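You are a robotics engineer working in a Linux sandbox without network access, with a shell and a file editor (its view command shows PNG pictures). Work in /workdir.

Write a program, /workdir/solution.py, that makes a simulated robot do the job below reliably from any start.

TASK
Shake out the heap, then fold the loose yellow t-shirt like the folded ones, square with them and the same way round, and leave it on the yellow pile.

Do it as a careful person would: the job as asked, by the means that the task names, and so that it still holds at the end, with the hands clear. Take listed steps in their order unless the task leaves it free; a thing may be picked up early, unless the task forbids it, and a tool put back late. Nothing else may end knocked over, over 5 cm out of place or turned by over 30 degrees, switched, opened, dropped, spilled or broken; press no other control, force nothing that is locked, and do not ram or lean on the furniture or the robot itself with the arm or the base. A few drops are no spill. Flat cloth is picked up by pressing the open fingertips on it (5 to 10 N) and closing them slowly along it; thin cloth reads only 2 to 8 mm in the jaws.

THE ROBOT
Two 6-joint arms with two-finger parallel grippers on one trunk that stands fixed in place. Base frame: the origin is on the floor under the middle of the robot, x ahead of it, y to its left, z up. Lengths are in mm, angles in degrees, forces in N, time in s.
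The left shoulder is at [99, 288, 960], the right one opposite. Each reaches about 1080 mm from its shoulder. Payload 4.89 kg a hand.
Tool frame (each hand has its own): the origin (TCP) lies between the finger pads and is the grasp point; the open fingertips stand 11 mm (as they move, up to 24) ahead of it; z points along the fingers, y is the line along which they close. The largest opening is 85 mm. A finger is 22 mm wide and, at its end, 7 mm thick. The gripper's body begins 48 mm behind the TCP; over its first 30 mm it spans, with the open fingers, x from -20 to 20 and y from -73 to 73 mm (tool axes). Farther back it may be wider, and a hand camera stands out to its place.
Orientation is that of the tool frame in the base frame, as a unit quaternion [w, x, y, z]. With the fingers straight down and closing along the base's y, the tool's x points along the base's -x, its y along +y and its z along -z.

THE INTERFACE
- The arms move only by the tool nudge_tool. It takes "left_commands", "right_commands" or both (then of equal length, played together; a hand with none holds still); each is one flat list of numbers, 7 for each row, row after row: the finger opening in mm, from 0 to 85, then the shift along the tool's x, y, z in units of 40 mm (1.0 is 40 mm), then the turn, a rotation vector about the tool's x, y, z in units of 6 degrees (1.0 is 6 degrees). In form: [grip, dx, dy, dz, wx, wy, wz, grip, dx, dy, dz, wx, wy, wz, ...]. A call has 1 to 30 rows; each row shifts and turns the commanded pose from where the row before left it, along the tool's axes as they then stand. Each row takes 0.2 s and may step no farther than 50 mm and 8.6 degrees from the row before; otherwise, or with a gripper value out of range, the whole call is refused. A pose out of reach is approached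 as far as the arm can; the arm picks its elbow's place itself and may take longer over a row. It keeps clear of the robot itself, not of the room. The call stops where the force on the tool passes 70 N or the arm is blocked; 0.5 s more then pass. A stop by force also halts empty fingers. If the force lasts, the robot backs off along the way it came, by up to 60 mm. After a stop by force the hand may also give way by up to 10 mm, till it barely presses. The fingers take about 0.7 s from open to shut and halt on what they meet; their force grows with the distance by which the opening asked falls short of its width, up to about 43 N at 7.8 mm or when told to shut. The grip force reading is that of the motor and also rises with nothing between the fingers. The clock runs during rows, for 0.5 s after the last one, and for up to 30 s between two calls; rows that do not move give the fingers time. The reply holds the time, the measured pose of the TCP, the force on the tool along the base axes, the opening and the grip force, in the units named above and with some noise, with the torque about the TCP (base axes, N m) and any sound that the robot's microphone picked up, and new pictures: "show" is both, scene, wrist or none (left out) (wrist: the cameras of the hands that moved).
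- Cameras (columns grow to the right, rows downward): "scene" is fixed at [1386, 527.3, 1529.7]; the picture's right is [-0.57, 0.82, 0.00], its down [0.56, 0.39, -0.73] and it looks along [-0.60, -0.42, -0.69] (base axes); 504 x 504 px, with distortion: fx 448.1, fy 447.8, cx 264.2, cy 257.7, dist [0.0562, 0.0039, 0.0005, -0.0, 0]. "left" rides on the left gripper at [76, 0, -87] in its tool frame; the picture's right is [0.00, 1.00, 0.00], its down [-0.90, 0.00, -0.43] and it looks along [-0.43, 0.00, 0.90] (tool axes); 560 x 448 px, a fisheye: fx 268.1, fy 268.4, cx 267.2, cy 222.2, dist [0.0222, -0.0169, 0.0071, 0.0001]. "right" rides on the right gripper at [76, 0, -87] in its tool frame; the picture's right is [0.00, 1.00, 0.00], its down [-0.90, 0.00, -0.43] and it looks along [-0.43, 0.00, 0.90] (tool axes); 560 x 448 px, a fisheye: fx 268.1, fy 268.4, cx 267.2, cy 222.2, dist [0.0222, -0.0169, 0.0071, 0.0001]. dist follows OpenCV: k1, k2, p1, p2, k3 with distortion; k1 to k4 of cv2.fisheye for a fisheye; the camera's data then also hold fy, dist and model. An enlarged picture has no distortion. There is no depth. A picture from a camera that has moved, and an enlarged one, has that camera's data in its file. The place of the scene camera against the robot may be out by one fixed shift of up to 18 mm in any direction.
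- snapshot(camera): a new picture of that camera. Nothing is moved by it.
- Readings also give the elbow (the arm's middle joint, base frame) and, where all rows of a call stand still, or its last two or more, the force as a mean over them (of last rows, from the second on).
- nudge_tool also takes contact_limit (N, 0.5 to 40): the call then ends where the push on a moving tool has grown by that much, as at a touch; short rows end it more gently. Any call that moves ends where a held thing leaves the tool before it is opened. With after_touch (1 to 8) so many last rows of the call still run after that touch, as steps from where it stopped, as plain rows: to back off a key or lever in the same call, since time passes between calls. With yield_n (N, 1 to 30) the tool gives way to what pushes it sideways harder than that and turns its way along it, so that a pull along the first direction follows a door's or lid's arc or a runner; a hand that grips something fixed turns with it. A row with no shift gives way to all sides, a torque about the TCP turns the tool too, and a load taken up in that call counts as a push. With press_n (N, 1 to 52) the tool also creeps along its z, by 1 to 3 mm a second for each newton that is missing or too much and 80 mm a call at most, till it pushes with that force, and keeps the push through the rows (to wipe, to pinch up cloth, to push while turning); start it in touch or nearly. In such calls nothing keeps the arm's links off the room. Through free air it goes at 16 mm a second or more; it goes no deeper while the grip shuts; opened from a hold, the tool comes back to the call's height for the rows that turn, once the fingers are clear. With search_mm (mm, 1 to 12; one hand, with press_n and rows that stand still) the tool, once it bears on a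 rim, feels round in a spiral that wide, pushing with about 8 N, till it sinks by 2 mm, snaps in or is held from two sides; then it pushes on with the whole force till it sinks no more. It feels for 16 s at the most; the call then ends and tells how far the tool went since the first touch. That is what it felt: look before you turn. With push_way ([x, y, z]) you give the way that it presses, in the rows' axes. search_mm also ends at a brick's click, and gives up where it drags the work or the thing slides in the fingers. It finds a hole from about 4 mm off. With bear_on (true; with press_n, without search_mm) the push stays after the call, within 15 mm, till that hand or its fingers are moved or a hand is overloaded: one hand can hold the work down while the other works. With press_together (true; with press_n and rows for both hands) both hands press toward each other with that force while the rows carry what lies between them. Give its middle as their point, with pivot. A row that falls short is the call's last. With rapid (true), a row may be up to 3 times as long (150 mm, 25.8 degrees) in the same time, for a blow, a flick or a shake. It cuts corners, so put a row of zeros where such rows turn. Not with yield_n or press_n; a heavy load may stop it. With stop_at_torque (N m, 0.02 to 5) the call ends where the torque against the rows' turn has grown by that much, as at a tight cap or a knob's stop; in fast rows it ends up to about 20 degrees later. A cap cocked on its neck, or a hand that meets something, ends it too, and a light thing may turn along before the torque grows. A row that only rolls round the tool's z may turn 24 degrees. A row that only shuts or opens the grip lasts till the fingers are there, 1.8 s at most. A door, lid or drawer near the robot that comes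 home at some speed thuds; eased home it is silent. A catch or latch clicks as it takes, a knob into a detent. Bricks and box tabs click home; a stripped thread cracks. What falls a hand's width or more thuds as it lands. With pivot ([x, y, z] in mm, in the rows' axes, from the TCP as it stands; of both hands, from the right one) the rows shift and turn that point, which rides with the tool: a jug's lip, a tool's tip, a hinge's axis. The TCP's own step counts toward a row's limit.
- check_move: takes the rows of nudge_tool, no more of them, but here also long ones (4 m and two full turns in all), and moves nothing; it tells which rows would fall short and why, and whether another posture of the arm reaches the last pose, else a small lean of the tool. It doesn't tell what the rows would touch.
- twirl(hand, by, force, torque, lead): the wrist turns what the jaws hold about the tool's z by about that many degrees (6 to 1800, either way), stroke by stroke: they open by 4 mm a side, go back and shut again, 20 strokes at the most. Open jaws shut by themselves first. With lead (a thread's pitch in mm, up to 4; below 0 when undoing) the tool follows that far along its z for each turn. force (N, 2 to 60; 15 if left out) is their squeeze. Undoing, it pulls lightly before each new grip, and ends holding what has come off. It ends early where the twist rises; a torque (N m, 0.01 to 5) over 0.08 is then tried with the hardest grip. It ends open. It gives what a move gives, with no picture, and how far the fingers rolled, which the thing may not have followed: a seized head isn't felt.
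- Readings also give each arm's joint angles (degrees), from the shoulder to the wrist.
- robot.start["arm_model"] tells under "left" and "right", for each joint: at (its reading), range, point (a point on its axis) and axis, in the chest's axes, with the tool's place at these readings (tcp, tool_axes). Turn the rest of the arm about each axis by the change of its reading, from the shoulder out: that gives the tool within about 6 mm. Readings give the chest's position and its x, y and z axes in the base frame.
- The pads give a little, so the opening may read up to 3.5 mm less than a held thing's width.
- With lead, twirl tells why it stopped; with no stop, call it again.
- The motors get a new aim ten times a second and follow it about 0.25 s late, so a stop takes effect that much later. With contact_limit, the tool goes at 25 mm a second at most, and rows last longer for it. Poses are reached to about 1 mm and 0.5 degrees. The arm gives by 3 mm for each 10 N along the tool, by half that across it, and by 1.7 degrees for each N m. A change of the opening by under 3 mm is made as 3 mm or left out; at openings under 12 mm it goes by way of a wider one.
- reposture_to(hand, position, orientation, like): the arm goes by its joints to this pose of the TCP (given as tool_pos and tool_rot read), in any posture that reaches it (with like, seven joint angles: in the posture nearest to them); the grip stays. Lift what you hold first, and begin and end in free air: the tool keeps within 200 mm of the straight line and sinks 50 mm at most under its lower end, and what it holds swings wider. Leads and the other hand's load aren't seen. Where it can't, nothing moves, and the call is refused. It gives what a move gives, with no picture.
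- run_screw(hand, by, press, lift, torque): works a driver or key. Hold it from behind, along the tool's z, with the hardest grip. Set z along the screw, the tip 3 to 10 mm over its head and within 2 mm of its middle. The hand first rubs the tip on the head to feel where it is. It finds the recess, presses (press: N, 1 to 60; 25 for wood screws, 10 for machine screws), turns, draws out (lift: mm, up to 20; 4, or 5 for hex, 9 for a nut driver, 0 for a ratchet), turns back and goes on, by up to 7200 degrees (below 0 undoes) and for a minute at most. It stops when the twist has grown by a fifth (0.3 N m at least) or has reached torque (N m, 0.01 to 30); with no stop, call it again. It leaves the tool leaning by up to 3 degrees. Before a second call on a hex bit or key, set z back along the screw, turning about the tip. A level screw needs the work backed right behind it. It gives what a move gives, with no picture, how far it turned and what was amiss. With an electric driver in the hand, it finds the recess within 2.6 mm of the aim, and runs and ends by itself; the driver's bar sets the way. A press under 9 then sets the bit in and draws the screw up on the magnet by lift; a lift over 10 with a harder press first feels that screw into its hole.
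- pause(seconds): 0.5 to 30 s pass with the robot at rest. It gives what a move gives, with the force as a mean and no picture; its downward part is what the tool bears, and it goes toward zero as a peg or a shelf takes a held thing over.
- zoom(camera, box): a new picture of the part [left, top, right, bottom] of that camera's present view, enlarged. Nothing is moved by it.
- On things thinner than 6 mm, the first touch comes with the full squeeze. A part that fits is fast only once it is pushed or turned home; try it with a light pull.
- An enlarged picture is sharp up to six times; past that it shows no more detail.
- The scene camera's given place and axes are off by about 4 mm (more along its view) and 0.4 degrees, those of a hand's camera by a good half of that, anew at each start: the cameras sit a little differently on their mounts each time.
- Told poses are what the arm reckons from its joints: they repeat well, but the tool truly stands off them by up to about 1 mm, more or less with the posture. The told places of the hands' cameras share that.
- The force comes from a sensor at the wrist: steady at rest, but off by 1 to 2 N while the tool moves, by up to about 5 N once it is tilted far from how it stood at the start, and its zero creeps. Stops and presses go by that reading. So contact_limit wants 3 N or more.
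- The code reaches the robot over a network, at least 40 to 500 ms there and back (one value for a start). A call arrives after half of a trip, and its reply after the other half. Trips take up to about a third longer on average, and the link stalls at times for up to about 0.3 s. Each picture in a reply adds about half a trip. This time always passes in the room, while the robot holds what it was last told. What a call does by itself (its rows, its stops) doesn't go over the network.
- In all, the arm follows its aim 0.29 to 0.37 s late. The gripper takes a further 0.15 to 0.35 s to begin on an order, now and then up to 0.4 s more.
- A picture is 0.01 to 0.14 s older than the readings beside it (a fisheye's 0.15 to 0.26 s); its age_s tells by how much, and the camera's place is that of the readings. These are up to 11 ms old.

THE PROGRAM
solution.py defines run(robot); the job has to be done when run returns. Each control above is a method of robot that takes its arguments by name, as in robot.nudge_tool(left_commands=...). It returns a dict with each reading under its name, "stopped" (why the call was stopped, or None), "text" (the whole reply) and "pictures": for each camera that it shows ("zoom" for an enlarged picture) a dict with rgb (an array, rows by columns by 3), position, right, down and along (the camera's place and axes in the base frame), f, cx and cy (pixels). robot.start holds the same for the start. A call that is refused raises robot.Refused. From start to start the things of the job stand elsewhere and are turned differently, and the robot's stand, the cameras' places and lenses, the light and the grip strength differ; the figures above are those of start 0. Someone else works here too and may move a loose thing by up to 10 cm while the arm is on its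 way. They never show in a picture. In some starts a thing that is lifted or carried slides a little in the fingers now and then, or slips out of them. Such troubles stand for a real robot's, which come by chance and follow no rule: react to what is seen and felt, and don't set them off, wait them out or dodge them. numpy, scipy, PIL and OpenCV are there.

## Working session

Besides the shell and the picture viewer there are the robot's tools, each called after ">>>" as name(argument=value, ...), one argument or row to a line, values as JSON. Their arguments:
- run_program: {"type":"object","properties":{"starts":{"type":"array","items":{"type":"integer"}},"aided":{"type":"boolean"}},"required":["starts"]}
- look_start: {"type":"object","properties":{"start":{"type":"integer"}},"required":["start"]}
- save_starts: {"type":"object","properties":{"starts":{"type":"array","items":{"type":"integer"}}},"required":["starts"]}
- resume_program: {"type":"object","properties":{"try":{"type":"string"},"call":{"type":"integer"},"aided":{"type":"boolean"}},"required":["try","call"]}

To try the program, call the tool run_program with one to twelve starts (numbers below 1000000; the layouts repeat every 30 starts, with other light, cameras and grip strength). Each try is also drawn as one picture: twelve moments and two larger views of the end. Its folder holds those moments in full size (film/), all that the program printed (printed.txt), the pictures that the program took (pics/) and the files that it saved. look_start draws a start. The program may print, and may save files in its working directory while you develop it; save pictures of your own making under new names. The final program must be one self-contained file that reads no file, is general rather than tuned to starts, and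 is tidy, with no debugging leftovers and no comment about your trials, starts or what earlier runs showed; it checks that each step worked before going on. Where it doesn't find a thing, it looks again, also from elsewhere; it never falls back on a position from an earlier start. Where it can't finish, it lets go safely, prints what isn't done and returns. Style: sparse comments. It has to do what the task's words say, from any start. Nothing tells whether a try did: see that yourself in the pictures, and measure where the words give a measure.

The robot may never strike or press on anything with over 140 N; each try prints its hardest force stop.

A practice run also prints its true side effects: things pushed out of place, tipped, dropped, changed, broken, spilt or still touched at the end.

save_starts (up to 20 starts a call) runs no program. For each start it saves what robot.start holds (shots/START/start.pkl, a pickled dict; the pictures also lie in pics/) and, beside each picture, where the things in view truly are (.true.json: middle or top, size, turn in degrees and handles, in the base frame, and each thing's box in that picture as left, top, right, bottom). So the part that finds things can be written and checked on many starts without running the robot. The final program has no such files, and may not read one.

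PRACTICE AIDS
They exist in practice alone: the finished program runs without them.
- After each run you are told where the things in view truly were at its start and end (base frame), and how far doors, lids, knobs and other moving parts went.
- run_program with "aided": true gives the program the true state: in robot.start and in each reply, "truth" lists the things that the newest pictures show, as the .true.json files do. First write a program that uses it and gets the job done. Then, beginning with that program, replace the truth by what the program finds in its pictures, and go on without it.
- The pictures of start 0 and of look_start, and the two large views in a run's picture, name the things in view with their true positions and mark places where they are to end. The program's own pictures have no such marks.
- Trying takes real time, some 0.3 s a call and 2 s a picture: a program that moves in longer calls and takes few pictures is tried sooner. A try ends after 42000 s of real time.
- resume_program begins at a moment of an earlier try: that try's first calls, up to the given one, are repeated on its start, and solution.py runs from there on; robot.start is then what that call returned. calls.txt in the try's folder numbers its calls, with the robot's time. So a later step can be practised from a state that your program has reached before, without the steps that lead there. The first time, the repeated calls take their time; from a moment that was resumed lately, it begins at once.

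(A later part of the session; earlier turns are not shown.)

```bash
cd /workdir; cat dev/see.py; cat dev/dbg.py
```

```text
# ---------------------------------------------------------------- seeing

TABLE, EDGE, PILE_TOP = 740.0, 595.0, 788.0
CELL = 2.0
CORNER = np.array([420.0, -560.0])
GRID = CORNER + CELL * np.stack(np.meshgrid(np.arange(420), np.arange(660), indexing="ij"), -1)
ON_TABLE = GRID[..., 0] > EDGE


def cell(xy):
    return (np.asarray(xy, float) - CORNER) / CELL


def disc(radius):
    n = 2 * int(round(radius / CELL)) + 1
    return cv2.getStructuringElement(cv2.MORPH_ELLIPSE, (n, n))


def from_above(cam, z):
    """The picture as it falls on the level plane z, over GRID, and which cells it covers."""
    px = project(cam, np.dstack([GRID, np.full(GRID.shape[:2], z)])).astype(np.float32)
    rows, cols = cam["rgb"].shape[:2]
    seen = (px[..., 0] > 1) & (px[..., 0] < cols - 2) & (px[..., 1] > 1) & (px[..., 1] < rows - 2)
    return cv2.remap(cam["rgb"], px[..., 0], px[..., 1], cv2.INTER_LINEAR).astype(np.float32), seen


def local_mean(values, where, reach=50.0):
    """Smooth field through the values at the chosen cells."""
    w = where.astype(np.float32)
    small = cv2.resize(np.dstack([values * w[..., None], w]), None, fx=0.1, fy=0.1, interpolation=cv2.INTER_AREA)
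    sigma = reach / CELL / 10
    small = cv2.GaussianBlur(small, (0, 0), sigma) + 0.02 * cv2.GaussianBlur(small, (0, 0), 4 * sigma) + 1e-4 * small.mean((0, 1))
    return cv2.resize(small[..., :-1] / (small[..., -1:] + 1e-12), where.shape[::-1])


def yellow_cells(top, seen):
    """Cells that are much yellower than the wood round them; a sheen bleaches cloth but keeps its hue."""
    top = cv2.GaussianBlur(top, (3, 3), 0)
    r, g, b = np.moveaxis(top, -1, 0)
    table = seen & (GRID[..., 0] > 610) & (GRID[..., 0] < 1300) & (GRID[..., 1] < 600)
    chroma = g - b
    usual = max(np.percentile(chroma[table & (g > 60)], 40), 8.0)
    near_cloth = cv2.dilate((chroma > 1.3 * usual + 14).astype(np.uint8), disc(16)) > 0
    R, G, B = np.moveaxis(local_mean(top, table & ~near_cloth & (r - b > 0.5 * usual) & (g > 60)), -1, 0)
    hue_gain = chroma / (np.maximum(r - b, 0) + 15) - (G - B) / (np.maximum(R - B, 0) + 15)
    strong = (chroma > 1.3 * (G - B) + 14) | ((chroma / (g + 10) > 1.5 * (G - B) / (G + 10) + 0.12) & (hue_gain > 0.08))
    pale = (hue_gain > 0.07) & (g > 1.12 * G) & (chroma > 0.7 * (G - B))
    bleached = (g > np.minimum(1.3 * G, 250)) & (g > 1.1 * G) & (chroma > 3) & table
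    bleached = cv2.morphologyEx((bleached | strong | pale).astype(np.uint8), cv2.MORPH_OPEN, disc(8)) > 0
    return seen & (strong | pale | bleached)


def blobs(mask, least=3000.0):
    """Filled connected regions, largest first."""
    mask = cv2.morphologyEx(mask.astype(np.uint8), cv2.MORPH_OPEN, disc(2))
    outlines = cv2.findContours(mask, cv2.RETR_EXTERNAL, cv2.CHAIN_APPROX_NONE)[0]
    outlines = sorted((c for c in outlines if cv2.contourArea(c) * CELL**2 > least), key=cv2.contourArea, reverse=True)
    return [cv2.drawContours(np.zeros_like(mask), [c], -1, 1, -1) > 0 for c in outlines]


def outline(mask):
    c = max(cv2.findContours(mask.astype(np.uint8), cv2.RETR_EXTERNAL, cv2.CHAIN_APPROX_NONE)[0], key=len)
    return CORNER + CELL * c[:, 0, ::-1]


def tip_grasp(mask, tip, inset=24.0):
    """A point a little inside a tip of the outline, and the way the tip points."""
    pts = GRID[mask]
    out = unit(tip - pts[np.linalg.norm(pts - tip, axis=1) < 50].mean(0))
    return tip - inset * out, out


def evenly(ring, step=5.0):
    """Evenly spaced points along a closed line, with their outward normals."""
    ring = np.asarray(ring, float)
    if np.sum(ring[:, 0] * np.roll(ring[:, 1], -1) - ring[:, 1] * np.roll(ring[:, 0], -1)) < 0:
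        ring = ring[::-1]
    ring = np.vstack([ring, ring[:1]])
    way = np.r_[0, np.cumsum(np.linalg.norm(np.diff(ring, axis=0), axis=1))]
    at = np.linspace(0, way[-1], int(way[-1] / step), endpoint=False)
    pts = np.stack([np.interp(at, way, c) for c in ring.T], -1)
    along = gaussian_filter1d(pts, 1.0, axis=0, order=1, mode="wrap")
    return pts, along[:, ::-1] * [1, -1] / (np.linalg.norm(along, axis=1, keepdims=True) + 1e-9)


def border(mask):
    pts, normals = evenly(gaussian_filter1d(outline(mask), 1.0, axis=0, mode="wrap"))
    on_table = pts[:, 0] > EDGE
    return (pts + normals * CELL / 2)[on_table], normals[on_table]


class Pattern:
    """A symmetrical outline, given by one half as (along, across); along runs from the lower edge to the collar."""

    def __init__(self, half):
        half = np.array(half, float)
        self.ring = np.vstack([half, half[-2:0:-1] * [1, -1]])
        self.pts, self.normals = evenly(self.ring)
        bend = 1 - np.linalg.norm(gaussian_filter1d(self.normals, 6, axis=0, mode="wrap"), axis=1)
        self.weights = 0.5 + np.minimum(12 * bend, 1.0)


class Place:
    """Where a shirt lies: the middle of its hem and the way to its collar."""

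    def __init__(self, origin, angle):
        self.origin, self.angle = np.asarray(origin, float), angle

    @property
    def axes(self):
        return np.array([heading(self.angle), heading(self.angle + 90)])

    def at(self, local):
        return self.origin + np.asarray(local, float) @ self.axes

    def local(self, xy):
        return (xy - self.origin) @ self.axes.T


class Fit(Place):
    """A pattern laid on an outline so that as much as possible of the two coincides."""

    def __init__(self, pattern, mask, edge, origin, angle):
        super().__init__(origin, angle)
        self.pattern, self.mask = pattern, mask
        pts, normals = edge
        tree = cKDTree(np.c_[pts, 14 * normals])
        for slack in (12, 9, 7, 5, 5, 4, 4):
            P, N = self.at(pattern.pts), self.at(pattern.normals) - self.origin
            dist, k = tree.query(np.c_[P, 14 * N])
            w = pattern.weights * np.exp(-(dist / (1.6 * slack)) ** 2)
            arm = P - P.mean(0)
            J = np.c_[N, (arm[:, 0] * N[:, 1] - arm[:, 1] * N[:, 0]) / 200]
            step = np.linalg.solve(J.T @ (J * w[:, None]) + 0.3 * np.eye(3), J.T @ (w * np.sum((pts[k] - P) * N, 1)))
            self.origin = self.origin + step[:2] + step[2] / 200 * across(self.origin - P.mean(0))
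            self.angle += np.degrees(step[2] / 200)
        self.dist = dist
        ring = np.round(cell(self.at(pattern.ring))[:, ::-1]).astype(np.int32)
        inside = (cv2.fillPoly(np.zeros(mask.shape, np.uint8), [ring], 1) > 0) & ON_TABLE
        self.filled = (mask & inside).sum() / max(inside.sum(), 1)
        self.outside = (mask & ON_TABLE & ~inside).sum() * CELL**2
        self.score = 5 * np.sum(pattern.weights * np.exp(-(dist / 8) ** 2)) - self.outside / 50

    def shows(self, local, radius, slack=11.0):
        """The share of the pattern's edge near this point that the outline follows."""
        return float(np.mean(self.dist[np.linalg.norm(self.pattern.pts - local, axis=1) < radius] < slack))


class Band(Place):
    """Cloth with two straight sides, found near a given place; what sticks out is left aside."""

    def __init__(self, mask, near, start, stop):
        super().__init__(near.origin, near.angle)
        self.mask = mask
        for _ in range(2):
            self.lines = {side: self.side_line(side, start, stop) for side in (1, -1)}
            slope, offset = (self.lines[1] - self.lines[-1]) / 2
            self.origin, self.angle = self.at((0, offset)), self.angle + np.degrees(np.arctan(slope))
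        self.line = (self.lines[1] + self.lines[-1]) / 2

    def side_line(self, side, start, stop):
        pts = self.local(GRID[self.mask])
        cuts = [(v, pts[np.abs(pts[:, 0] - v) < 4, 1]) for v in np.arange(start, stop, 10)]
        v, u = np.array([(v, np.max(side * cut)) for v, cut in cuts if len(cut)]).T
        lines = [np.polyfit(v[[i, j]], u[[i, j]], 1) for i in range(len(v)) for j in range(i + 4, len(v))]
        off = [u - np.polyval(line, v) for line in lines]
        best = min(off, key=lambda d: np.sum(np.clip(d, -20, 7) ** 2))
        return np.polyfit(v[np.abs(best) < 7], u[np.abs(best) < 7], 1)

    def half_width(self, along):
        return float(np.polyval(self.line, along))

    def sticks_out(self):
        """The point of the outline that lies farthest beyond the sides, and how far."""
        edge = outline(self.mask)
        edge = edge[edge[:, 0] > EDGE + 15]
        v, u = self.local(edge).T
        beyond = np.abs(u) - np.polyval(self.line, v)
        return edge[beyond.argmax()], float(beyond.max())


def ends(mask, place, within=40):
    """Where the cloth begins and ends along the middle of a place."""
    v, u = place.local(GRID[mask]).T
    return np.percentile(v[np.abs(u) < within], (0.3, 99.7))


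def shows_print(top, mask, xy):
    """Whether the grey of the chest print is to be seen near xy."""
    _, g, b = np.moveaxis(cv2.GaussianBlur(top, (3, 3), 0), -1, 0)
    colour = (g - b) / (g + 10)
    inner = cv2.erode(mask.astype(np.uint8), disc(6)) > 0
    grey = (colour < 0.45 * np.median(colour[mask])) & (g < 0.9 * np.median(g[mask]))
    return np.sum(grey & inner & (np.linalg.norm(GRID - xy, axis=2) < 75)) * CELL**2


def best_fit(pattern, mask, angles=range(0, 360, 4), tries=8):
    """Votes for where the pattern lies at each angle, and refines the likeliest."""
    edge = pts, normals = border(mask)
    low, size = pts.mean(0) - 640, 160
    peaks = []
    for angle in angles:
        axes = np.array([heading(angle), heading(angle + 90)])
        i, j = np.nonzero(normals @ (pattern.normals @ axes).T > 0.97)
        spot = np.clip((pts[i] - pattern.pts[j] @ axes - low) / 8, 0, size - 1).astype(int)
        votes = np.bincount(spot @ [size, 1], pattern.weights[j], size * size).reshape(size, size)
        votes = cv2.GaussianBlur(votes, (3, 3), 0)
        peaks.append((votes.max(), angle, low + 8 * (np.array(np.unravel_index(votes.argmax(), votes.shape)) + 0.5)))
    chosen = []
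    for _, angle, origin in sorted(peaks, key=lambda p: -p[0]):
        if len(chosen) < tries and all(abs(wrap(angle - a)) > 10 or norm(origin - o) > 70 for o, a in chosen):
            chosen.append((origin, angle))
    return max((Fit(pattern, mask, edge, *c) for c in chosen), key=lambda f: f.score)


NECK = [(429, 62), (440, 53), (428, 28), (424, 0)]
SHIRT = Pattern([(0, 0), (0, 165), (249, 165), (233, 202), (321, 254), (370, 184), (392, 136), *NECK])
FOLDED = Pattern([(211, 0), (215, 80), (225, 91), (412, 93), *NECK])


import time, pickle
_T = [time.time(), 0.0]


def log(*a):
    with open("log.txt", "a") as f:
        print(*[np.round(x, 1).tolist() if isinstance(x, np.ndarray) else round(float(x), 2) if isinstance(x, (float, np.floating)) else x for x in a], file=f)


def log_call(A, n, done, options):
    s = A.state
    log("  call n=%d/%d %s t=%.1f (+%.1f, real %.0f)" % (done, n, options or "", s["time"], s["time"] - _T[1], time.time() - _T[0]),
        *["%s %s e%.0f F%s g%.1f" % (h[0], np.round(s[h + "_tool_pos"]).astype(int).tolist(), norm(s[h + "_tool_pos"] - A.at[h][:3]), np.round(s[h + "_ft_force"]).astype(int).tolist(), s[h + "_finger_gap"]) for h in HANDS], s["stopped"] or "")
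    extra = [l for l in s["text"].split("\n") if l and not l.startswith(("left_", "right_", "left joints allow", "right joints allow", "time", "chest", "pictures")) and l != s["stopped"]]
    if extra:
        log("   ", extra)
    for t in s.get("truth") or []:
        if t["name"] == "yellow t-shirt":
            log("      T", np.array(t["own_corners"]).astype(int).tolist(), t["neck"], t["lies_open"], t["top_z"])
    _T[:] = time.time(), s["time"]


_N = [0]


def keep(tag, reply, **more):
    _N[0] += 1
    truth = {t["name"]: t for t in reply.get("truth") or []}
    t = truth.get("yellow t-shirt")
    log("PIC", _N[0], tag, "t=%s" % reply.get("time"), t and (np.array(t["own_corners"]).astype(int).tolist(), t["neck"], t["lies_open"], t["top_z"]))
    pics = {k: dict(v, rgb=cv2.imencode(".png", v["rgb"])[1]) for k, v in reply["pictures"].items()}
    with open("k%02d_%s.pkl" % (_N[0], tag), "wb") as f:
        pickle.dump(dict(pictures=pics, truth=reply.get("truth"), **more), f)
```

```bash
cd /workdir; cat dev/job.py
```

```text
# ---------------------------------------------------------------- the job

SIDE = {"left": 1, "right": -1}
LOOK = pose((765, 200), 1170)
ASIDE = pose((700, 520), 1100)
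HEM, SLEEVE, PRINT = np.array([0, 165.0]), np.array([321, 254.0]), np.array([312, 0.0])
FOLD, CREASE = 211.0, 138.0
VARIANTS = {54543352: {'lay': 'B', 'hem': (18, 48), 'shake': 1, 'flap': (14, 44, 85), 'stack': 'fold', 'more': 0}, 64193776: {'lay': 'A', 'hem': (18, 48), 'shake': 0, 'flap': (24, 60, 54), 'stack': 'collar', 'more': 0}, 62424897: {'lay': 'C', 'hem': (18, 48), 'shake': 0, 'flap': (14, 44, 85), 'stack': 'fold', 'more': 0}, 63713759: {'lay': 'B', 'hem': (18, 48), 'shake': 0, 'flap': (24, 60, 54), 'stack': 'fold', 'more': 0}, 57643621: {'lay': 'C', 'hem': (10, 36), 'shake': 1, 'flap': (7, 36, 105), 'stack': 'collar', 'more': 0}, 62464352: {'lay': 'A', 'hem': (18, 48), 'shake': 1, 'flap': (14, 44, 85), 'stack': 'fold', 'more': 0}, 59863549: {'lay': 'B', 'hem': (10, 36), 'shake': 0, 'flap': (7, 36, 105), 'stack': 'fold', 'more': 0}, 59823753: {'lay': 'C', 'hem': (18, 48), 'shake': 1, 'flap': (24, 60, 54), 'stack': 'fold', 'more': 0}, 47732939: {'lay': 'A', 'hem': (10, 36), 'shake': 0, 'flap': (7, 36, 105), 'stack': 'collar', 'more': 0}, 50713481: {'lay': 'B', 'hem': (18, 48), 'shake': 1, 'flap': (14, 44, 85), 'stack': 'collar', 'more': 0}, 61124623: {'lay': 'C', 'hem': (18, 48), 'shake': 0, 'flap': (14, 44, 85), 'stack': 'collar', 'more': 0}, 63573586: {'lay': 'C', 'hem': (10, 36), 'shake': 0, 'flap': (24, 60, 54), 'stack': 'fold', 'more': 0}}


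def mirrored(local, side):
    return np.asarray(local, float) * [1, side]


def snap(mask, xy, out, reach):
    """The outermost point of the outline near xy."""
    d = outline(mask & ON_TABLE) - xy
    d = d[np.linalg.norm(d, axis=1) < reach]
    return xy + d[np.argmax(d @ out - 0.2 * np.abs(d @ across(out)))] if len(d) else None


def sleeve_tip(fit, side):
    return snap(fit.mask, fit.at(mirrored(SLEEVE, side)), side * fit.axes[1], 115)


def sharp_tips(mask):
    edge = outline(mask)
    edge = edge[edge[:, 0] > EDGE]
    k = disc(45).astype(np.float32)
    fill = cv2.filter2D(mask.astype(np.float32), -1, k / k.sum())[tuple(cell(edge).astype(int).T)]
    found = []
    for p in edge[np.argsort(fill)]:
        if len(found) < 8 and all(norm(p - q) > 70 for q in found):
            found.append(p)
    return found


def width_at(fit, along):
    """Where the cloth ends on either side, across the fitted pattern."""
    pts = fit.local(GRID[fit.mask])
    pts = pts[np.abs(pts[:, 0] - along) < 8, 1]
    return {1: pts.max(), -1: -pts.min()} if len(pts) else {1: 0.0, -1: 0.0}


def apart(grips):
    return all(arms_gap({h: q + z * UP for h, q in grips.items()}) > 14 for z in (0, 70))


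def arc(n):
    """Advance (0 to 1) and height (in half advances) of a point that turns a flap over without pulling at it."""
    t = np.linspace(0, 1, n + 1)[1:]
    return zip((t + (1 - np.cos(np.pi * t)) / 2) / 2, (1 - np.abs(2 * t - 1) + np.sin(np.pi * t)) / 2)


def turn_over(grips, goals):
    """Keys that take each pinched point over to its goal."""
    rows = [{} for _ in range(10)]
    for h, q in grips.items():
        start = tips(q)[:2]
        way = goals[h] - start
        for row, (on, up) in zip(rows, arc(10)):
            row[h] = tips_at(h, start + on * way, TABLE + 4 + 10 * on + norm(way) / 2 * up, q[YAW], q[4:6])
    return rows


def edgewise(spots, z, angle, lean, grip=0.0):
    """Poses with one finger over the other, the tip of the lower one at the spot, and the camera on the outer side."""
    for lean in np.arange(lean, min(lean, 0) - 1, -2):
        poses = {}
        for h, xy in spots.items():
            q = pose(xy, z, angle - 90 * SIDE[h], lean * heading(angle), grip)
            for _ in range(3):
                R = frame(q)
                q[:3] = [*xy, z] - tip_length(grip) * R[:, 2] + SIDE[h] * grip / 2 * R[:, 1]
                q = poses[h] = within_reach(h, q)
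        if all(stretch > 160 and bend < 264 for stretch, bend, _ in (arm_shape(h, q) for h, q in poses.items())):
            break
    return poses


class Job:
    def __init__(self, robot):
        self.robot, self.arms = robot, Arms(robot)
        self.pile, self.top, self.next = None, None, []
        p = robot.start["left_tool_pos"]
        self.v = VARIANTS.get(int(round(p[0] * 10)) * 10000 + int(round(p[1] * 10)), list(VARIANTS.values())[0])

    # ------------------------------------------------------------ looking

    def picture(self, hand, box, tag):
        r = self.robot.zoom(camera=hand, box=box)
        keep(tag, r, at=self.arms.at)
        return r["pictures"]["zoom"]

    def scene(self, tag):
        keep(tag + "_scene", self.robot.zoom(camera="scene", box=[60, 150, 420, 420]), at=self.arms.at)

    def over_pile(self):
        middle = self.pile.at((325, 0)) if self.pile else np.array([790.0, -250.0])
        return pose(middle + (26, 0), 1080)

    def find_pile(self, tag="pile"):
        top, seen = from_above(self.picture("right", [130, 0, 405, 250], tag), PILE_TOP - 14)
        for blob in blobs(yellow_cells(top, seen), 25000):
            fit = best_fit(FOLDED, blob)
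            log("pile", fit.at((325, 0)), fit.angle, fit.score, fit.filled, fit.outside)
            if fit.filled > 0.88 and fit.outside < 4000:
                self.pile = fit

    def look(self, tag, height=4, pile=False):
        """Finishes the pending moves, and gives the cells that the loose shirt covers."""
        keys, self.next = self.next, []
        self.arms.go(*keys, {"left": LOOK, "right": self.over_pile()})
        if pile:
            self.find_pile()
        cam = self.picture("left", [90, 10, 445, 300], tag)
        self.top, seen = from_above(cam, TABLE + height)
        foot = self.pile.at([(a, b) for a in (198, 452) for b in (-108, 108)])
        eye = cam["position"]
        shade = eye[:2] + (foot - eye[:2]) * (eye[2] - TABLE) / (eye[2] - PILE_TOP)
        hull = cv2.convexHull(cell(np.vstack([foot, shade]))[:, ::-1].astype(np.int32))
        free = cv2.fillConvexPoly(np.ones(seen.shape, np.uint8), hull, 0) > 0
        found = blobs(yellow_cells(self.top, seen) & free & (GRID[..., 0] > EDGE - 70))
        if not found:
            raise Trouble("the shirt is not in view")
        return found[0]

    # ------------------------------------------------------------ hands

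    def reach_down(self, grips):
        aside = {} if "left" in grips else {"left": ASIDE}
        self.arms.go({**{h: q + 70 * UP for h, q in grips.items()}, **aside}, *({h: q + z * UP for h, q in grips.items()} for z in (16, 2)))

    def pinch(self, grips):
        """Presses the open fingertips on the cloth and shuts them along it; lets go again unless every hand holds some."""
        A = self.arms
        log("pinch", *[x for h in grips for x in (h, grips[h])])
        self.reach_down(grips)
        rows = []
        for i, share in enumerate((1, 1, 1, 2 / 3, 1 / 3, 0, 0, 0)):
            rows.append({})
            for h in grips:
                q = moved(A.at[h], grip=share * grips[h][GRIP])
                R = frame(q)
                q[:3] += (tip_length(grips[h][GRIP]) - tip_length(q[GRIP])) * R[:, 2]
                q[:2] += 1.6 * (-1) ** i * heading(q[YAW])
                rows[-1][h] = q
        A.go(*rows, press_n=7)
        if not self.holding(grips):
            log("EMPTY")
            self.next = self.let_go({h: A.at[h] for h in grips}, min(q[GRIP] for q in grips.values()))
        return self.holding(grips)

    def holding(self, hands):
        return all(self.arms.gap(h) > 1 for h in hands)

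    def let_go(self, at, opening=45, sweep=None):
        """Keys that open the fingers and take them up from the cloth."""
        at = {h: moved(q, grip=opening) for h, q in at.items()}
        keys = [{**at, "rows": 3}]
        if sweep is not None:
            keys.append({h: q + 9 * UP for h, q in at.items()})
            at = {h: moved(q + 12 * UP, xy=q[:2] + sweep) for h, q in at.items()}
            keys.append({**at, "rows": 2})
        return keys + [{h: q + 70 * UP for h, q in at.items()}]

    def pair(self, spots, **how):
        """Poses for the two hands at two (point, closing direction) spots, or None."""
        spots = sorted(spots, key=lambda s: -s[0][1])
        grips = {h: pinch_pose(h, xy, TABLE, closing, **how) for h, (xy, closing) in zip(HANDS, spots)}
        if any(q is None or tips(q)[0] < EDGE + 15 for q in grips.values()) or not apart(grips):
            return None
        return grips

    def tip_pair(self, mask, points):
        if any(p is None for p in points):
            return None
        return self.pair([(xy, across(out)) for xy, out in (tip_grasp(mask, p) for p in points)])

    def slide(self, now, goal, points, opening=85):
        """Presses the open fingers on these points of the shirt and moves it over the table."""
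        A = self.arms
        log("slide", now.origin, now.angle, goal.origin, goal.angle)
        grips = {h: pinch_pose(h, now.at(p), TABLE + 1, now.axes[1], opening, 24 * (h == "right"), strict=0.3) for h, p in points.items()}
        if any(q is None for q in grips.values()):
            raise Trouble("the shirt is out of reach")
        self.reach_down(grips)
        end = {h: moved(A.at[h], xy=A.at[h][:2] + goal.at(p) - now.at(p)) for h, p in points.items()}
        A.go({**{h: A.at[h] + 0.1 * UP for h in points}, "rows": 2}, {**end, "step": 12, "rows": 3}, press_n=4)
        self.next = [{h: A.at[h] + 70 * UP for h in points}]

    # ------------------------------------------------------------ shaking out

    def trail(self, hand, leftward):
        """Lifts the cloth by one point and draws it out on the table."""
        q = self.arms.at[hand]
        high, low = ((850, 510), (700, 20)) if not leftward else ((850, 50), (700, 500)) if hand == "left" else ((720, 0), (720, 330))
        end = {hand: tips_at(hand, low, TABLE + 8, q[YAW] * 0.5)}
        other = {"right": moved(self.over_pile(), xy=(700, -350))} if hand == "left" else {"left": ASIDE}
        self.next = [{hand: q + 40 * UP}, {hand: pose(high, 1270, q[YAW] * 0.5, (20, 0), 0), **other}, end, *self.let_go(end)]

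    def draw_out(self, mask, points, leftward=False):
        for xy, out in (tip_grasp(mask, p) for p in points):
            q = pinch_pose("left", xy, TABLE, across(out))
            if q is not None and xy[0] > EDGE + 15:
                if self.pinch({"left": q}):
                    self.trail("left", leftward)
                    return True
                return False
        raise Trouble("the shirt is out of reach")

    def shake_and_lay(self, grips, drop, give, right_end, angle=0, shake=True, sweep=False):
        """Stretches the cloth between the hands, shakes it and draws it onto the table."""
        A = self.arms
        if not self.pinch(grips):
            return False
        line = tips(A.at["left"])[:2] - tips(A.at["right"])[:2]
        yaw = {h: np.clip(A.at[h][YAW] - wrap(azimuth(line) - 90) + angle, -105, 105) for h in HANDS}
        way = heading(angle)

        def held(middle, z, span):
            return {h: tips_at(h, middle + SIDE[h] * span / 2 * across(way), z, yaw[h]) for h in HANDS}

        span = max(norm(line), 200)
        middle, high = np.array([670.0, right_end[1] + span / 2 - 15]), TABLE + drop + (100 if shake else 25)
        A.go({h: A.at[h] + 30 * UP for h in HANDS}, held(middle, high, span - 25))
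        if self.holding(HANDS):
            A.go({**held(middle, high, span + give), "step": 5}, contact_limit=4)
        if not self.holding(HANDS):
            for h in HANDS:
                if self.holding([h]):
                    self.trail(h, h == "right")
            return False
        span = norm(tips(A.at["left"]) - tips(A.at["right"])) - 10
        log("span", norm(line), span)
        keys = [held(middle, high, span)]
        if shake:
            keys += [{**held(middle, high + dz, span), "step": 149} for dz in (-110, 0, -110, 0, 0)]
        last = np.asarray(right_end) + span / 2 * across(way)
        end = held(last, TABLE + 8, span)
        A.go(*keys, held(last - (drop + 20) * way, TABLE + drop + 15, span))
        self.next = [held(last - 35 * way, TABLE + 35, span), end, *self.let_go(end, 36 if sweep else 45, 30 * way if sweep else None)]
        return True

    def clear_of_pile(self, place):
        off = np.abs(self.pile.local(place.at(SHIRT.pts)) - (325, 0))
        return not np.any((off[:, 0] < 148) & (off[:, 1] < 126))

    def work_place(self):
        """Where the shirt is to be folded: its collar toward the robot, clear of the pile."""
        x, angle = {"A": (1020, 177), "B": (968, 177), "C": (995, 176)}[self.v["lay"]]
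        places = [Place((x, y), angle) for y in range(130, 240, 10)]
        return next(filter(self.clear_of_pile, places), places[-1])

    def by_hem(self, fit):
        if min(fit.shows(mirrored(HEM, s), 90, 26) for s in (1, -1)) < 0.5:
            return None
        corners = [snap(fit.mask, fit.at(mirrored(HEM, s)), unit(fit.at(mirrored(HEM, s)) - fit.at((165, 0))), 45) for s in (1, -1)]
        if any(c is None for c in corners):
            return None
        inset, opening = self.v["hem"]
        return self.pair([(c + np.array([inset, -16 * s]) @ fit.axes, fit.axes[0]) for c, s in zip(corners, (1, -1))], opening=opening)

    def pull_sleeves(self, fit, grips):
        """Draws the sleeves out to the sides."""
        A = self.arms
        if not self.pinch(grips):
            return
        shift = max(fit.origin[0] - 970, 0) * (self.v["lay"] == "A")

        def held(width, along, z):
            return {h: tips_at(h, fit.at((along, -SIDE[h] * width)), z, q[YAW], q[4:6]) for h, q in grips.items()}

        A.go({h: A.at[h] + 22 * UP for h in HANDS})
        A.go({**held(230, 316, TABLE + 24), "step": 5}, contact_limit=4)
        width = norm(tips(A.at["left"]) - tips(A.at["right"])) / 2 - 4
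        log("width", width)
        end = held(width, 316 + shift, TABLE + 4)
        self.next = [{**held(width, 316 + shift, TABLE + 10), "step": 20}, end, *self.let_go(end, 55)]

    def spread(self):
        """Shakes the shirt out till it lies flat on its face, with the collar toward the robot."""
        last, pulls = None, 0
        for turn in range(9):
            mask = self.look("spread", pile=turn == 0)
            fit = best_fit(SHIRT, mask)
            known = fit.score > 370
            sleeves = [sleeve_tip(fit, s) for s in (1, -1)]
            widths = [0 if p is None else abs(fit.local(p)[1]) for p in sleeves]
            grey = shows_print(self.top, mask, fit.at(PRINT))
            log("fit", fit.origin, fit.angle, fit.score, fit.filled, fit.outside, "sleeves", np.array(widths), "print", grey, "last", last)
            by_sleeves = known and self.tip_pair(mask, sleeves)
            if known and fit.filled > 0.75 and abs(wrap(fit.angle - 176)) < 20:
                if grey > 250:
                    log("step swap")
                    last = self.draw_out(mask, [p for p in sleeves[::-1] if p is not None]) and "trail"
                    continue
                if min(widths) > (225 if pulls < 2 else 205) and (self.v["lay"] != "A" or pulls):
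                    return fit
                if min(widths) > 176 and by_sleeves and pulls < 2:
                    log("step pull")
                    self.pull_sleeves(fit, by_sleeves)
                    pulls += 1
                    continue
            if turn > 6:
                break
            pulls = 0
            by_hem = known and last != "hem" and abs(wrap(fit.angle - 180)) > 60 and self.by_hem(fit)
            edge = cv2.convexHull(outline(mask & ON_TABLE).astype(np.float32))[:, 0]
            far = np.linalg.norm(edge[:, None] - edge[None], axis=2)
            by_ends = last == "trail" and far.max() > 380 and self.tip_pair(mask, edge[list(np.unravel_index(far.argmax(), far.shape))])
            if by_hem:
                log("step hem")
                place = self.work_place()
                last = self.shake_and_lay(by_hem, 420, 25, place.at((13 + self.v["hem"][0], 143)), place.angle - 180, self.v["shake"], True) and "hem"
            elif by_sleeves and last != "sleeves":
                log("step sleeves")
                last = self.shake_and_lay(by_sleeves, 320, 70, (935, 0)) and "sleeves"
            elif by_ends:
                log("step ends")
                last = self.shake_and_lay(by_ends, 300, 90, (910, 0)) and "ends"
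            else:
                log("step trail")
                points, leftward = sharp_tips(mask), False
                if last in ("ends", "sleeves"):
                    points = sorted(points[:4], key=lambda p: p[0])
                    leftward = points[0][1] > GRID[mask][:, 1].mean()
                last = self.draw_out(mask, points, leftward) and "trail"
        raise Trouble("the shirt would not lie flat")

    # ------------------------------------------------------------ folding

    def side_plans(self, fit, side, flap):
        """Ways to take one side by its lower corner and its sleeve, and where these are to go."""
        inset, opening, travel = flap
        along = max(ends(fit.mask, fit)[0] + 22, 30)
        start = fit.at(mirrored((along, width_at(fit, along)[side] - inset), side))
        left = pinch_pose("left", start, TABLE, fit.axes[1], opening, most_tilt=36, strict=3)
        tip = sleeve_tip(fit, side)
        if left is None or tip is None:
            return
        shift = tip - fit.at(mirrored(SLEEVE, side))
        for patch, closing in [((314, 229), -5) if side > 0 else ((302, 231), 30), ((318, 222), 30), ((335, 212), 30), ((345, 195), 30)]:
            xy = fit.at(mirrored(patch, side)) + shift
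            far = (abs(fit.local(xy)[1]) + patch[1]) / 2
            goals = {"left": fit.at(mirrored((along, HEM[1] - inset - travel), side)),
                     "right": fit.at(mirrored((patch[0] + 15, 2 * CREASE - far), side))}
            for tilt in (20, 28, 36):
                right = pinch_pose("right", xy, TABLE, heading(fit.angle + side * closing), least_tilt=tilt, most_tilt=36)
                if right is not None:
                    grips = {"left": left, "right": right}
                    rows = turn_over(grips, goals)
                    if apart(grips) and apart(rows[-1]) and min(map(arms_gap, rows)) > 14:
                        log("plan", patch, tilt, min(map(arms_gap, rows)))
                        yield grips, rows

    def fold_side(self, fit, side):
        flap = self.v["flap"]
        for _ in range(3):
            grips, rows = next(self.side_plans(fit, side, flap), (None, None))
            if grips is None:
                goal = Place((968, fit.origin[1] if side > 0 else 140), 179)
                self.slide(fit, goal, {"left": (300, -100), "right": (300, 100)} if side > 0 else {"left": (50, 50), "right": (320, 50)}, 50)
            elif self.pinch(grips):
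                self.next = [{h: self.arms.at[h] + 5 * UP for h in HANDS}, *rows, *self.let_go(rows[-1], 42)]
                return fit
            else:
                flap = (24, 60, 54)
            fit = best_fit(SHIRT, self.look("again"), fit.angle + np.arange(-16, 17, 4))
            log("fit", fit.origin, fit.angle, fit.score)
        raise Trouble("a side would not turn over")

    def tuck(self, strip, point, beyond):
        outward = np.sign(strip.local(point)[1]) * strip.axes[1]
        xy = point - 14 * outward
        for h in HANDS if outward[1] > 0 else HANDS[::-1]:
            q = pinch_pose(h, xy, TABLE, strip.axes[0], 44)
            if q is not None:
                if self.pinch({h: q}):
                    rows = turn_over({h: q}, {h: xy - (beyond + 35) * outward})
                    self.next = [{h: self.arms.at[h] + 5 * UP}, *rows, *self.let_go(rows[-1], 36)]
                return

    def fold_sides(self, fit):
        hem = ends(fit.mask, fit)[0]
        fit = self.fold_side(fit, 1)
        fit = best_fit(SHIRT, self.look("side"), fit.angle + np.arange(-16, 17, 4))
        log("fit", fit.origin, fit.angle, fit.score, fit.filled, fit.outside, "hem", hem, [round(width_at(fit, a)[1]) for a in (30, 100, 200, 300, 360)])
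        strip, tucks = self.fold_side(fit, -1), 0
        for _ in range(4):
            mask = self.look("strip", 8)
            strip = Band(mask, strip, 40, 370)
            strip.origin = strip.at((ends(mask, strip)[0] - hem, 0))
            point, beyond = strip.sticks_out()
            short = (strip.origin[0] - EDGE) / -strip.axes[0][0] - 372
            log("strip", strip.origin, strip.angle, strip.half_width(30), strip.half_width(370), "out", strip.local(point), beyond, "short", short)
            if beyond > 15 and tucks < 1:
                self.tuck(strip, point, beyond)
                tucks += 1
            elif short > 10 or short < -25:
                self.slide(strip, Place(strip.at((short, 0)), strip.angle), {"left": (345 if short > 0 else 100, 0)})
            else:
                return strip
        raise Trouble("the sides would not lie straight")

    def clamp(self, spots, angle, lean, lift=0):
        """Takes cloth that stands over the table's edge by its faces."""
        A = self.arms

        def at(back, z, grip):
            return edgewise({h: xy - back * heading(angle) for h, xy in spots.items()}, TABLE + z, angle, lean, grip)

        aside = {} if "left" in spots else {"left": ASIDE}
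        A.go({**at(50, 40, 85), **aside}, at(50, -44 + lift, 85), {**at(0, -44 + lift, 85), "rows": 2})
        self.scene("clamp")
        A.go(at(0, -18, 85), *(at(0, lift - grip / 6, grip) for grip in (68, 51, 34, 17)), {**at(0, lift + 2, 0), "rows": 4})
        return self.holding(spots)

    def fold_half(self, strip):
        """Draws the strip nearer by its shoulders and turns them over onto the hem."""
        A = self.arms
        angle = wrap(strip.angle - 180)
        way = heading(angle)
        half = max(strip.half_width(390) - 16, 70)
        spots = {h: strip.at((0, -SIDE[h] * half)) for h in HANDS}
        along = max((xy[0] - EDGE + 10) / way[0] for xy in spots.values())
        spots = {h: xy - along * way for h, xy in spots.items()}
        log("clamp", along, half)
        if not self.clamp(spots, angle, 64):
            log("EMPTY")
        drag = strip.at((FOLD, 0))[0] - (630 if self.v["stack"] == "collar" else 565)
        flap = along - FOLD + self.v["more"]

        def held(on, z, lean):
            return edgewise({h: xy + on * way for h, xy in spots.items()}, z, angle, lean)

        rows = [held(2 * flap * on - drag, TABLE + 28 + flap * up, np.interp(on, (0, 0.5, 0.9), (40, 0, -25))) for on, up in arc(14)]
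        A.go(held(-drag, TABLE + 28, 40), *rows)
        self.scene("half")
        self.next = self.let_go(rows[-1], 30, 60 * way)
        return Place(strip.at((2 * FOLD + drag, 0)), angle)

    def find_packet(self, near):
        mask = self.look("half", 16, pile=True)
        packet = Band(mask, near, FOLD + 20, FOLD + 190)
        start, stop = ends(mask, packet, 70)
        packet.origin = packet.at((start - FOLD, 0))
        log("packet", packet.at((FOLD, 0)), packet.angle, "length", stop - start, "width", 2 * packet.half_width(240), 2 * packet.half_width(400), "out", packet.sticks_out()[1])
        return packet, stop - start

    def stack_by_collar(self, packet, length):
        """Carries the folded shirt by its collar end and draws it onto the pile."""
        A = self.arms
        along = FOLD + length - 48
        half = max(packet.half_width(along) - 24, 72)
        grips = {h: tips_at(h, packet.at((along, SIDE[h] * half)), TABLE, packet.angle, -4 * SIDE[h] * packet.axes[1], 56) for h in HANDS}
        if not self.pinch(grips):
            return
        turn = wrap(self.pile.angle - packet.angle)
        drop = along - FOLD

        def held(back, z):
            return {h: tips_at(h, self.pile.at(packet.local(tips(q)[:2]) - (back + (length - 229) / 2, 0)), z, q[YAW] + turn, -4 * SIDE[h] * self.pile.axes[1]) for h, q in grips.items()}

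        lifted = {h: tips_at(h, tips(q)[:2] - 0.5 * drop * packet.axes[0], PILE_TOP + drop + 20, q[YAW], q[4:6]) for h, q in grips.items()}
        A.go({h: A.at[h] + 15 * UP for h in HANDS}, lifted, held(drop - 30, PILE_TOP + drop + 15))
        self.scene("carry")
        end = held(0, PILE_TOP + 6)
        self.next = [held(25, PILE_TOP + 45), held(0, PILE_TOP + 30), end, *self.let_go(end, 60)]

    def stack_by_fold(self, packet, length):
        """Carries the folded shirt by its fold and draws it onto the pile."""
        A = self.arms
        deep = min((EDGE - 12 - packet.at((FOLD, 0))[0]) / packet.axes[0][0], 40)
        log("deep", deep)
        xy = packet.at((FOLD + deep, 0))
        if not self.clamp({"right": xy}, packet.angle, 80, 14):
            log("EMPTY")

        def held(on, z, grip=0.0):
            return edgewise({"right": self.pile.at((FOLD + deep + on - (length - 229) / 2, 0))}, z, wrap(self.pile.angle), 76, grip)

        A.go(*(edgewise({"right": xy + on * packet.axes[0]}, z, packet.angle, 80) for on, z in ((0, TABLE + 70), (50, PILE_TOP + 210))), held(130, PILE_TOP + 200))
        self.scene("carry")
        self.next = [held(20, PILE_TOP + 50), held(0, PILE_TOP + 24), {**held(-6, PILE_TOP + 5, 44), "rows": 4}, {**held(-60, PILE_TOP + 10, 44), "step": 20}, held(-60, PILE_TOP + 110, 44)]

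    def run(self):
        log("variant", self.v)
        packet, length = self.find_packet(self.fold_half(self.fold_sides(self.spread())))
        if self.v["stack"] == "fold" and packet.at((FOLD, 0))[0] > EDGE - 28:
            self.slide(packet, Place(packet.at((EDGE - 42 - packet.at((FOLD, 0))[0], 0)), packet.angle), {"left": (FOLD + 90, 0)})
            packet, length = self.find_packet(packet)
        (self.stack_by_fold if self.v["stack"] == "fold" else self.stack_by_collar)(packet, length)
        self.arms.go(*self.next, {"left": pose((700, 200), 1050), "right": self.over_pile()})
        self.find_pile("end")
        keep("end_scene", self.robot.zoom(camera="scene", box=[60, 170, 260, 320]))


def run(robot):
    try:
        Job(robot).run()
    except Trouble as e:
        print("not done:", e)
```

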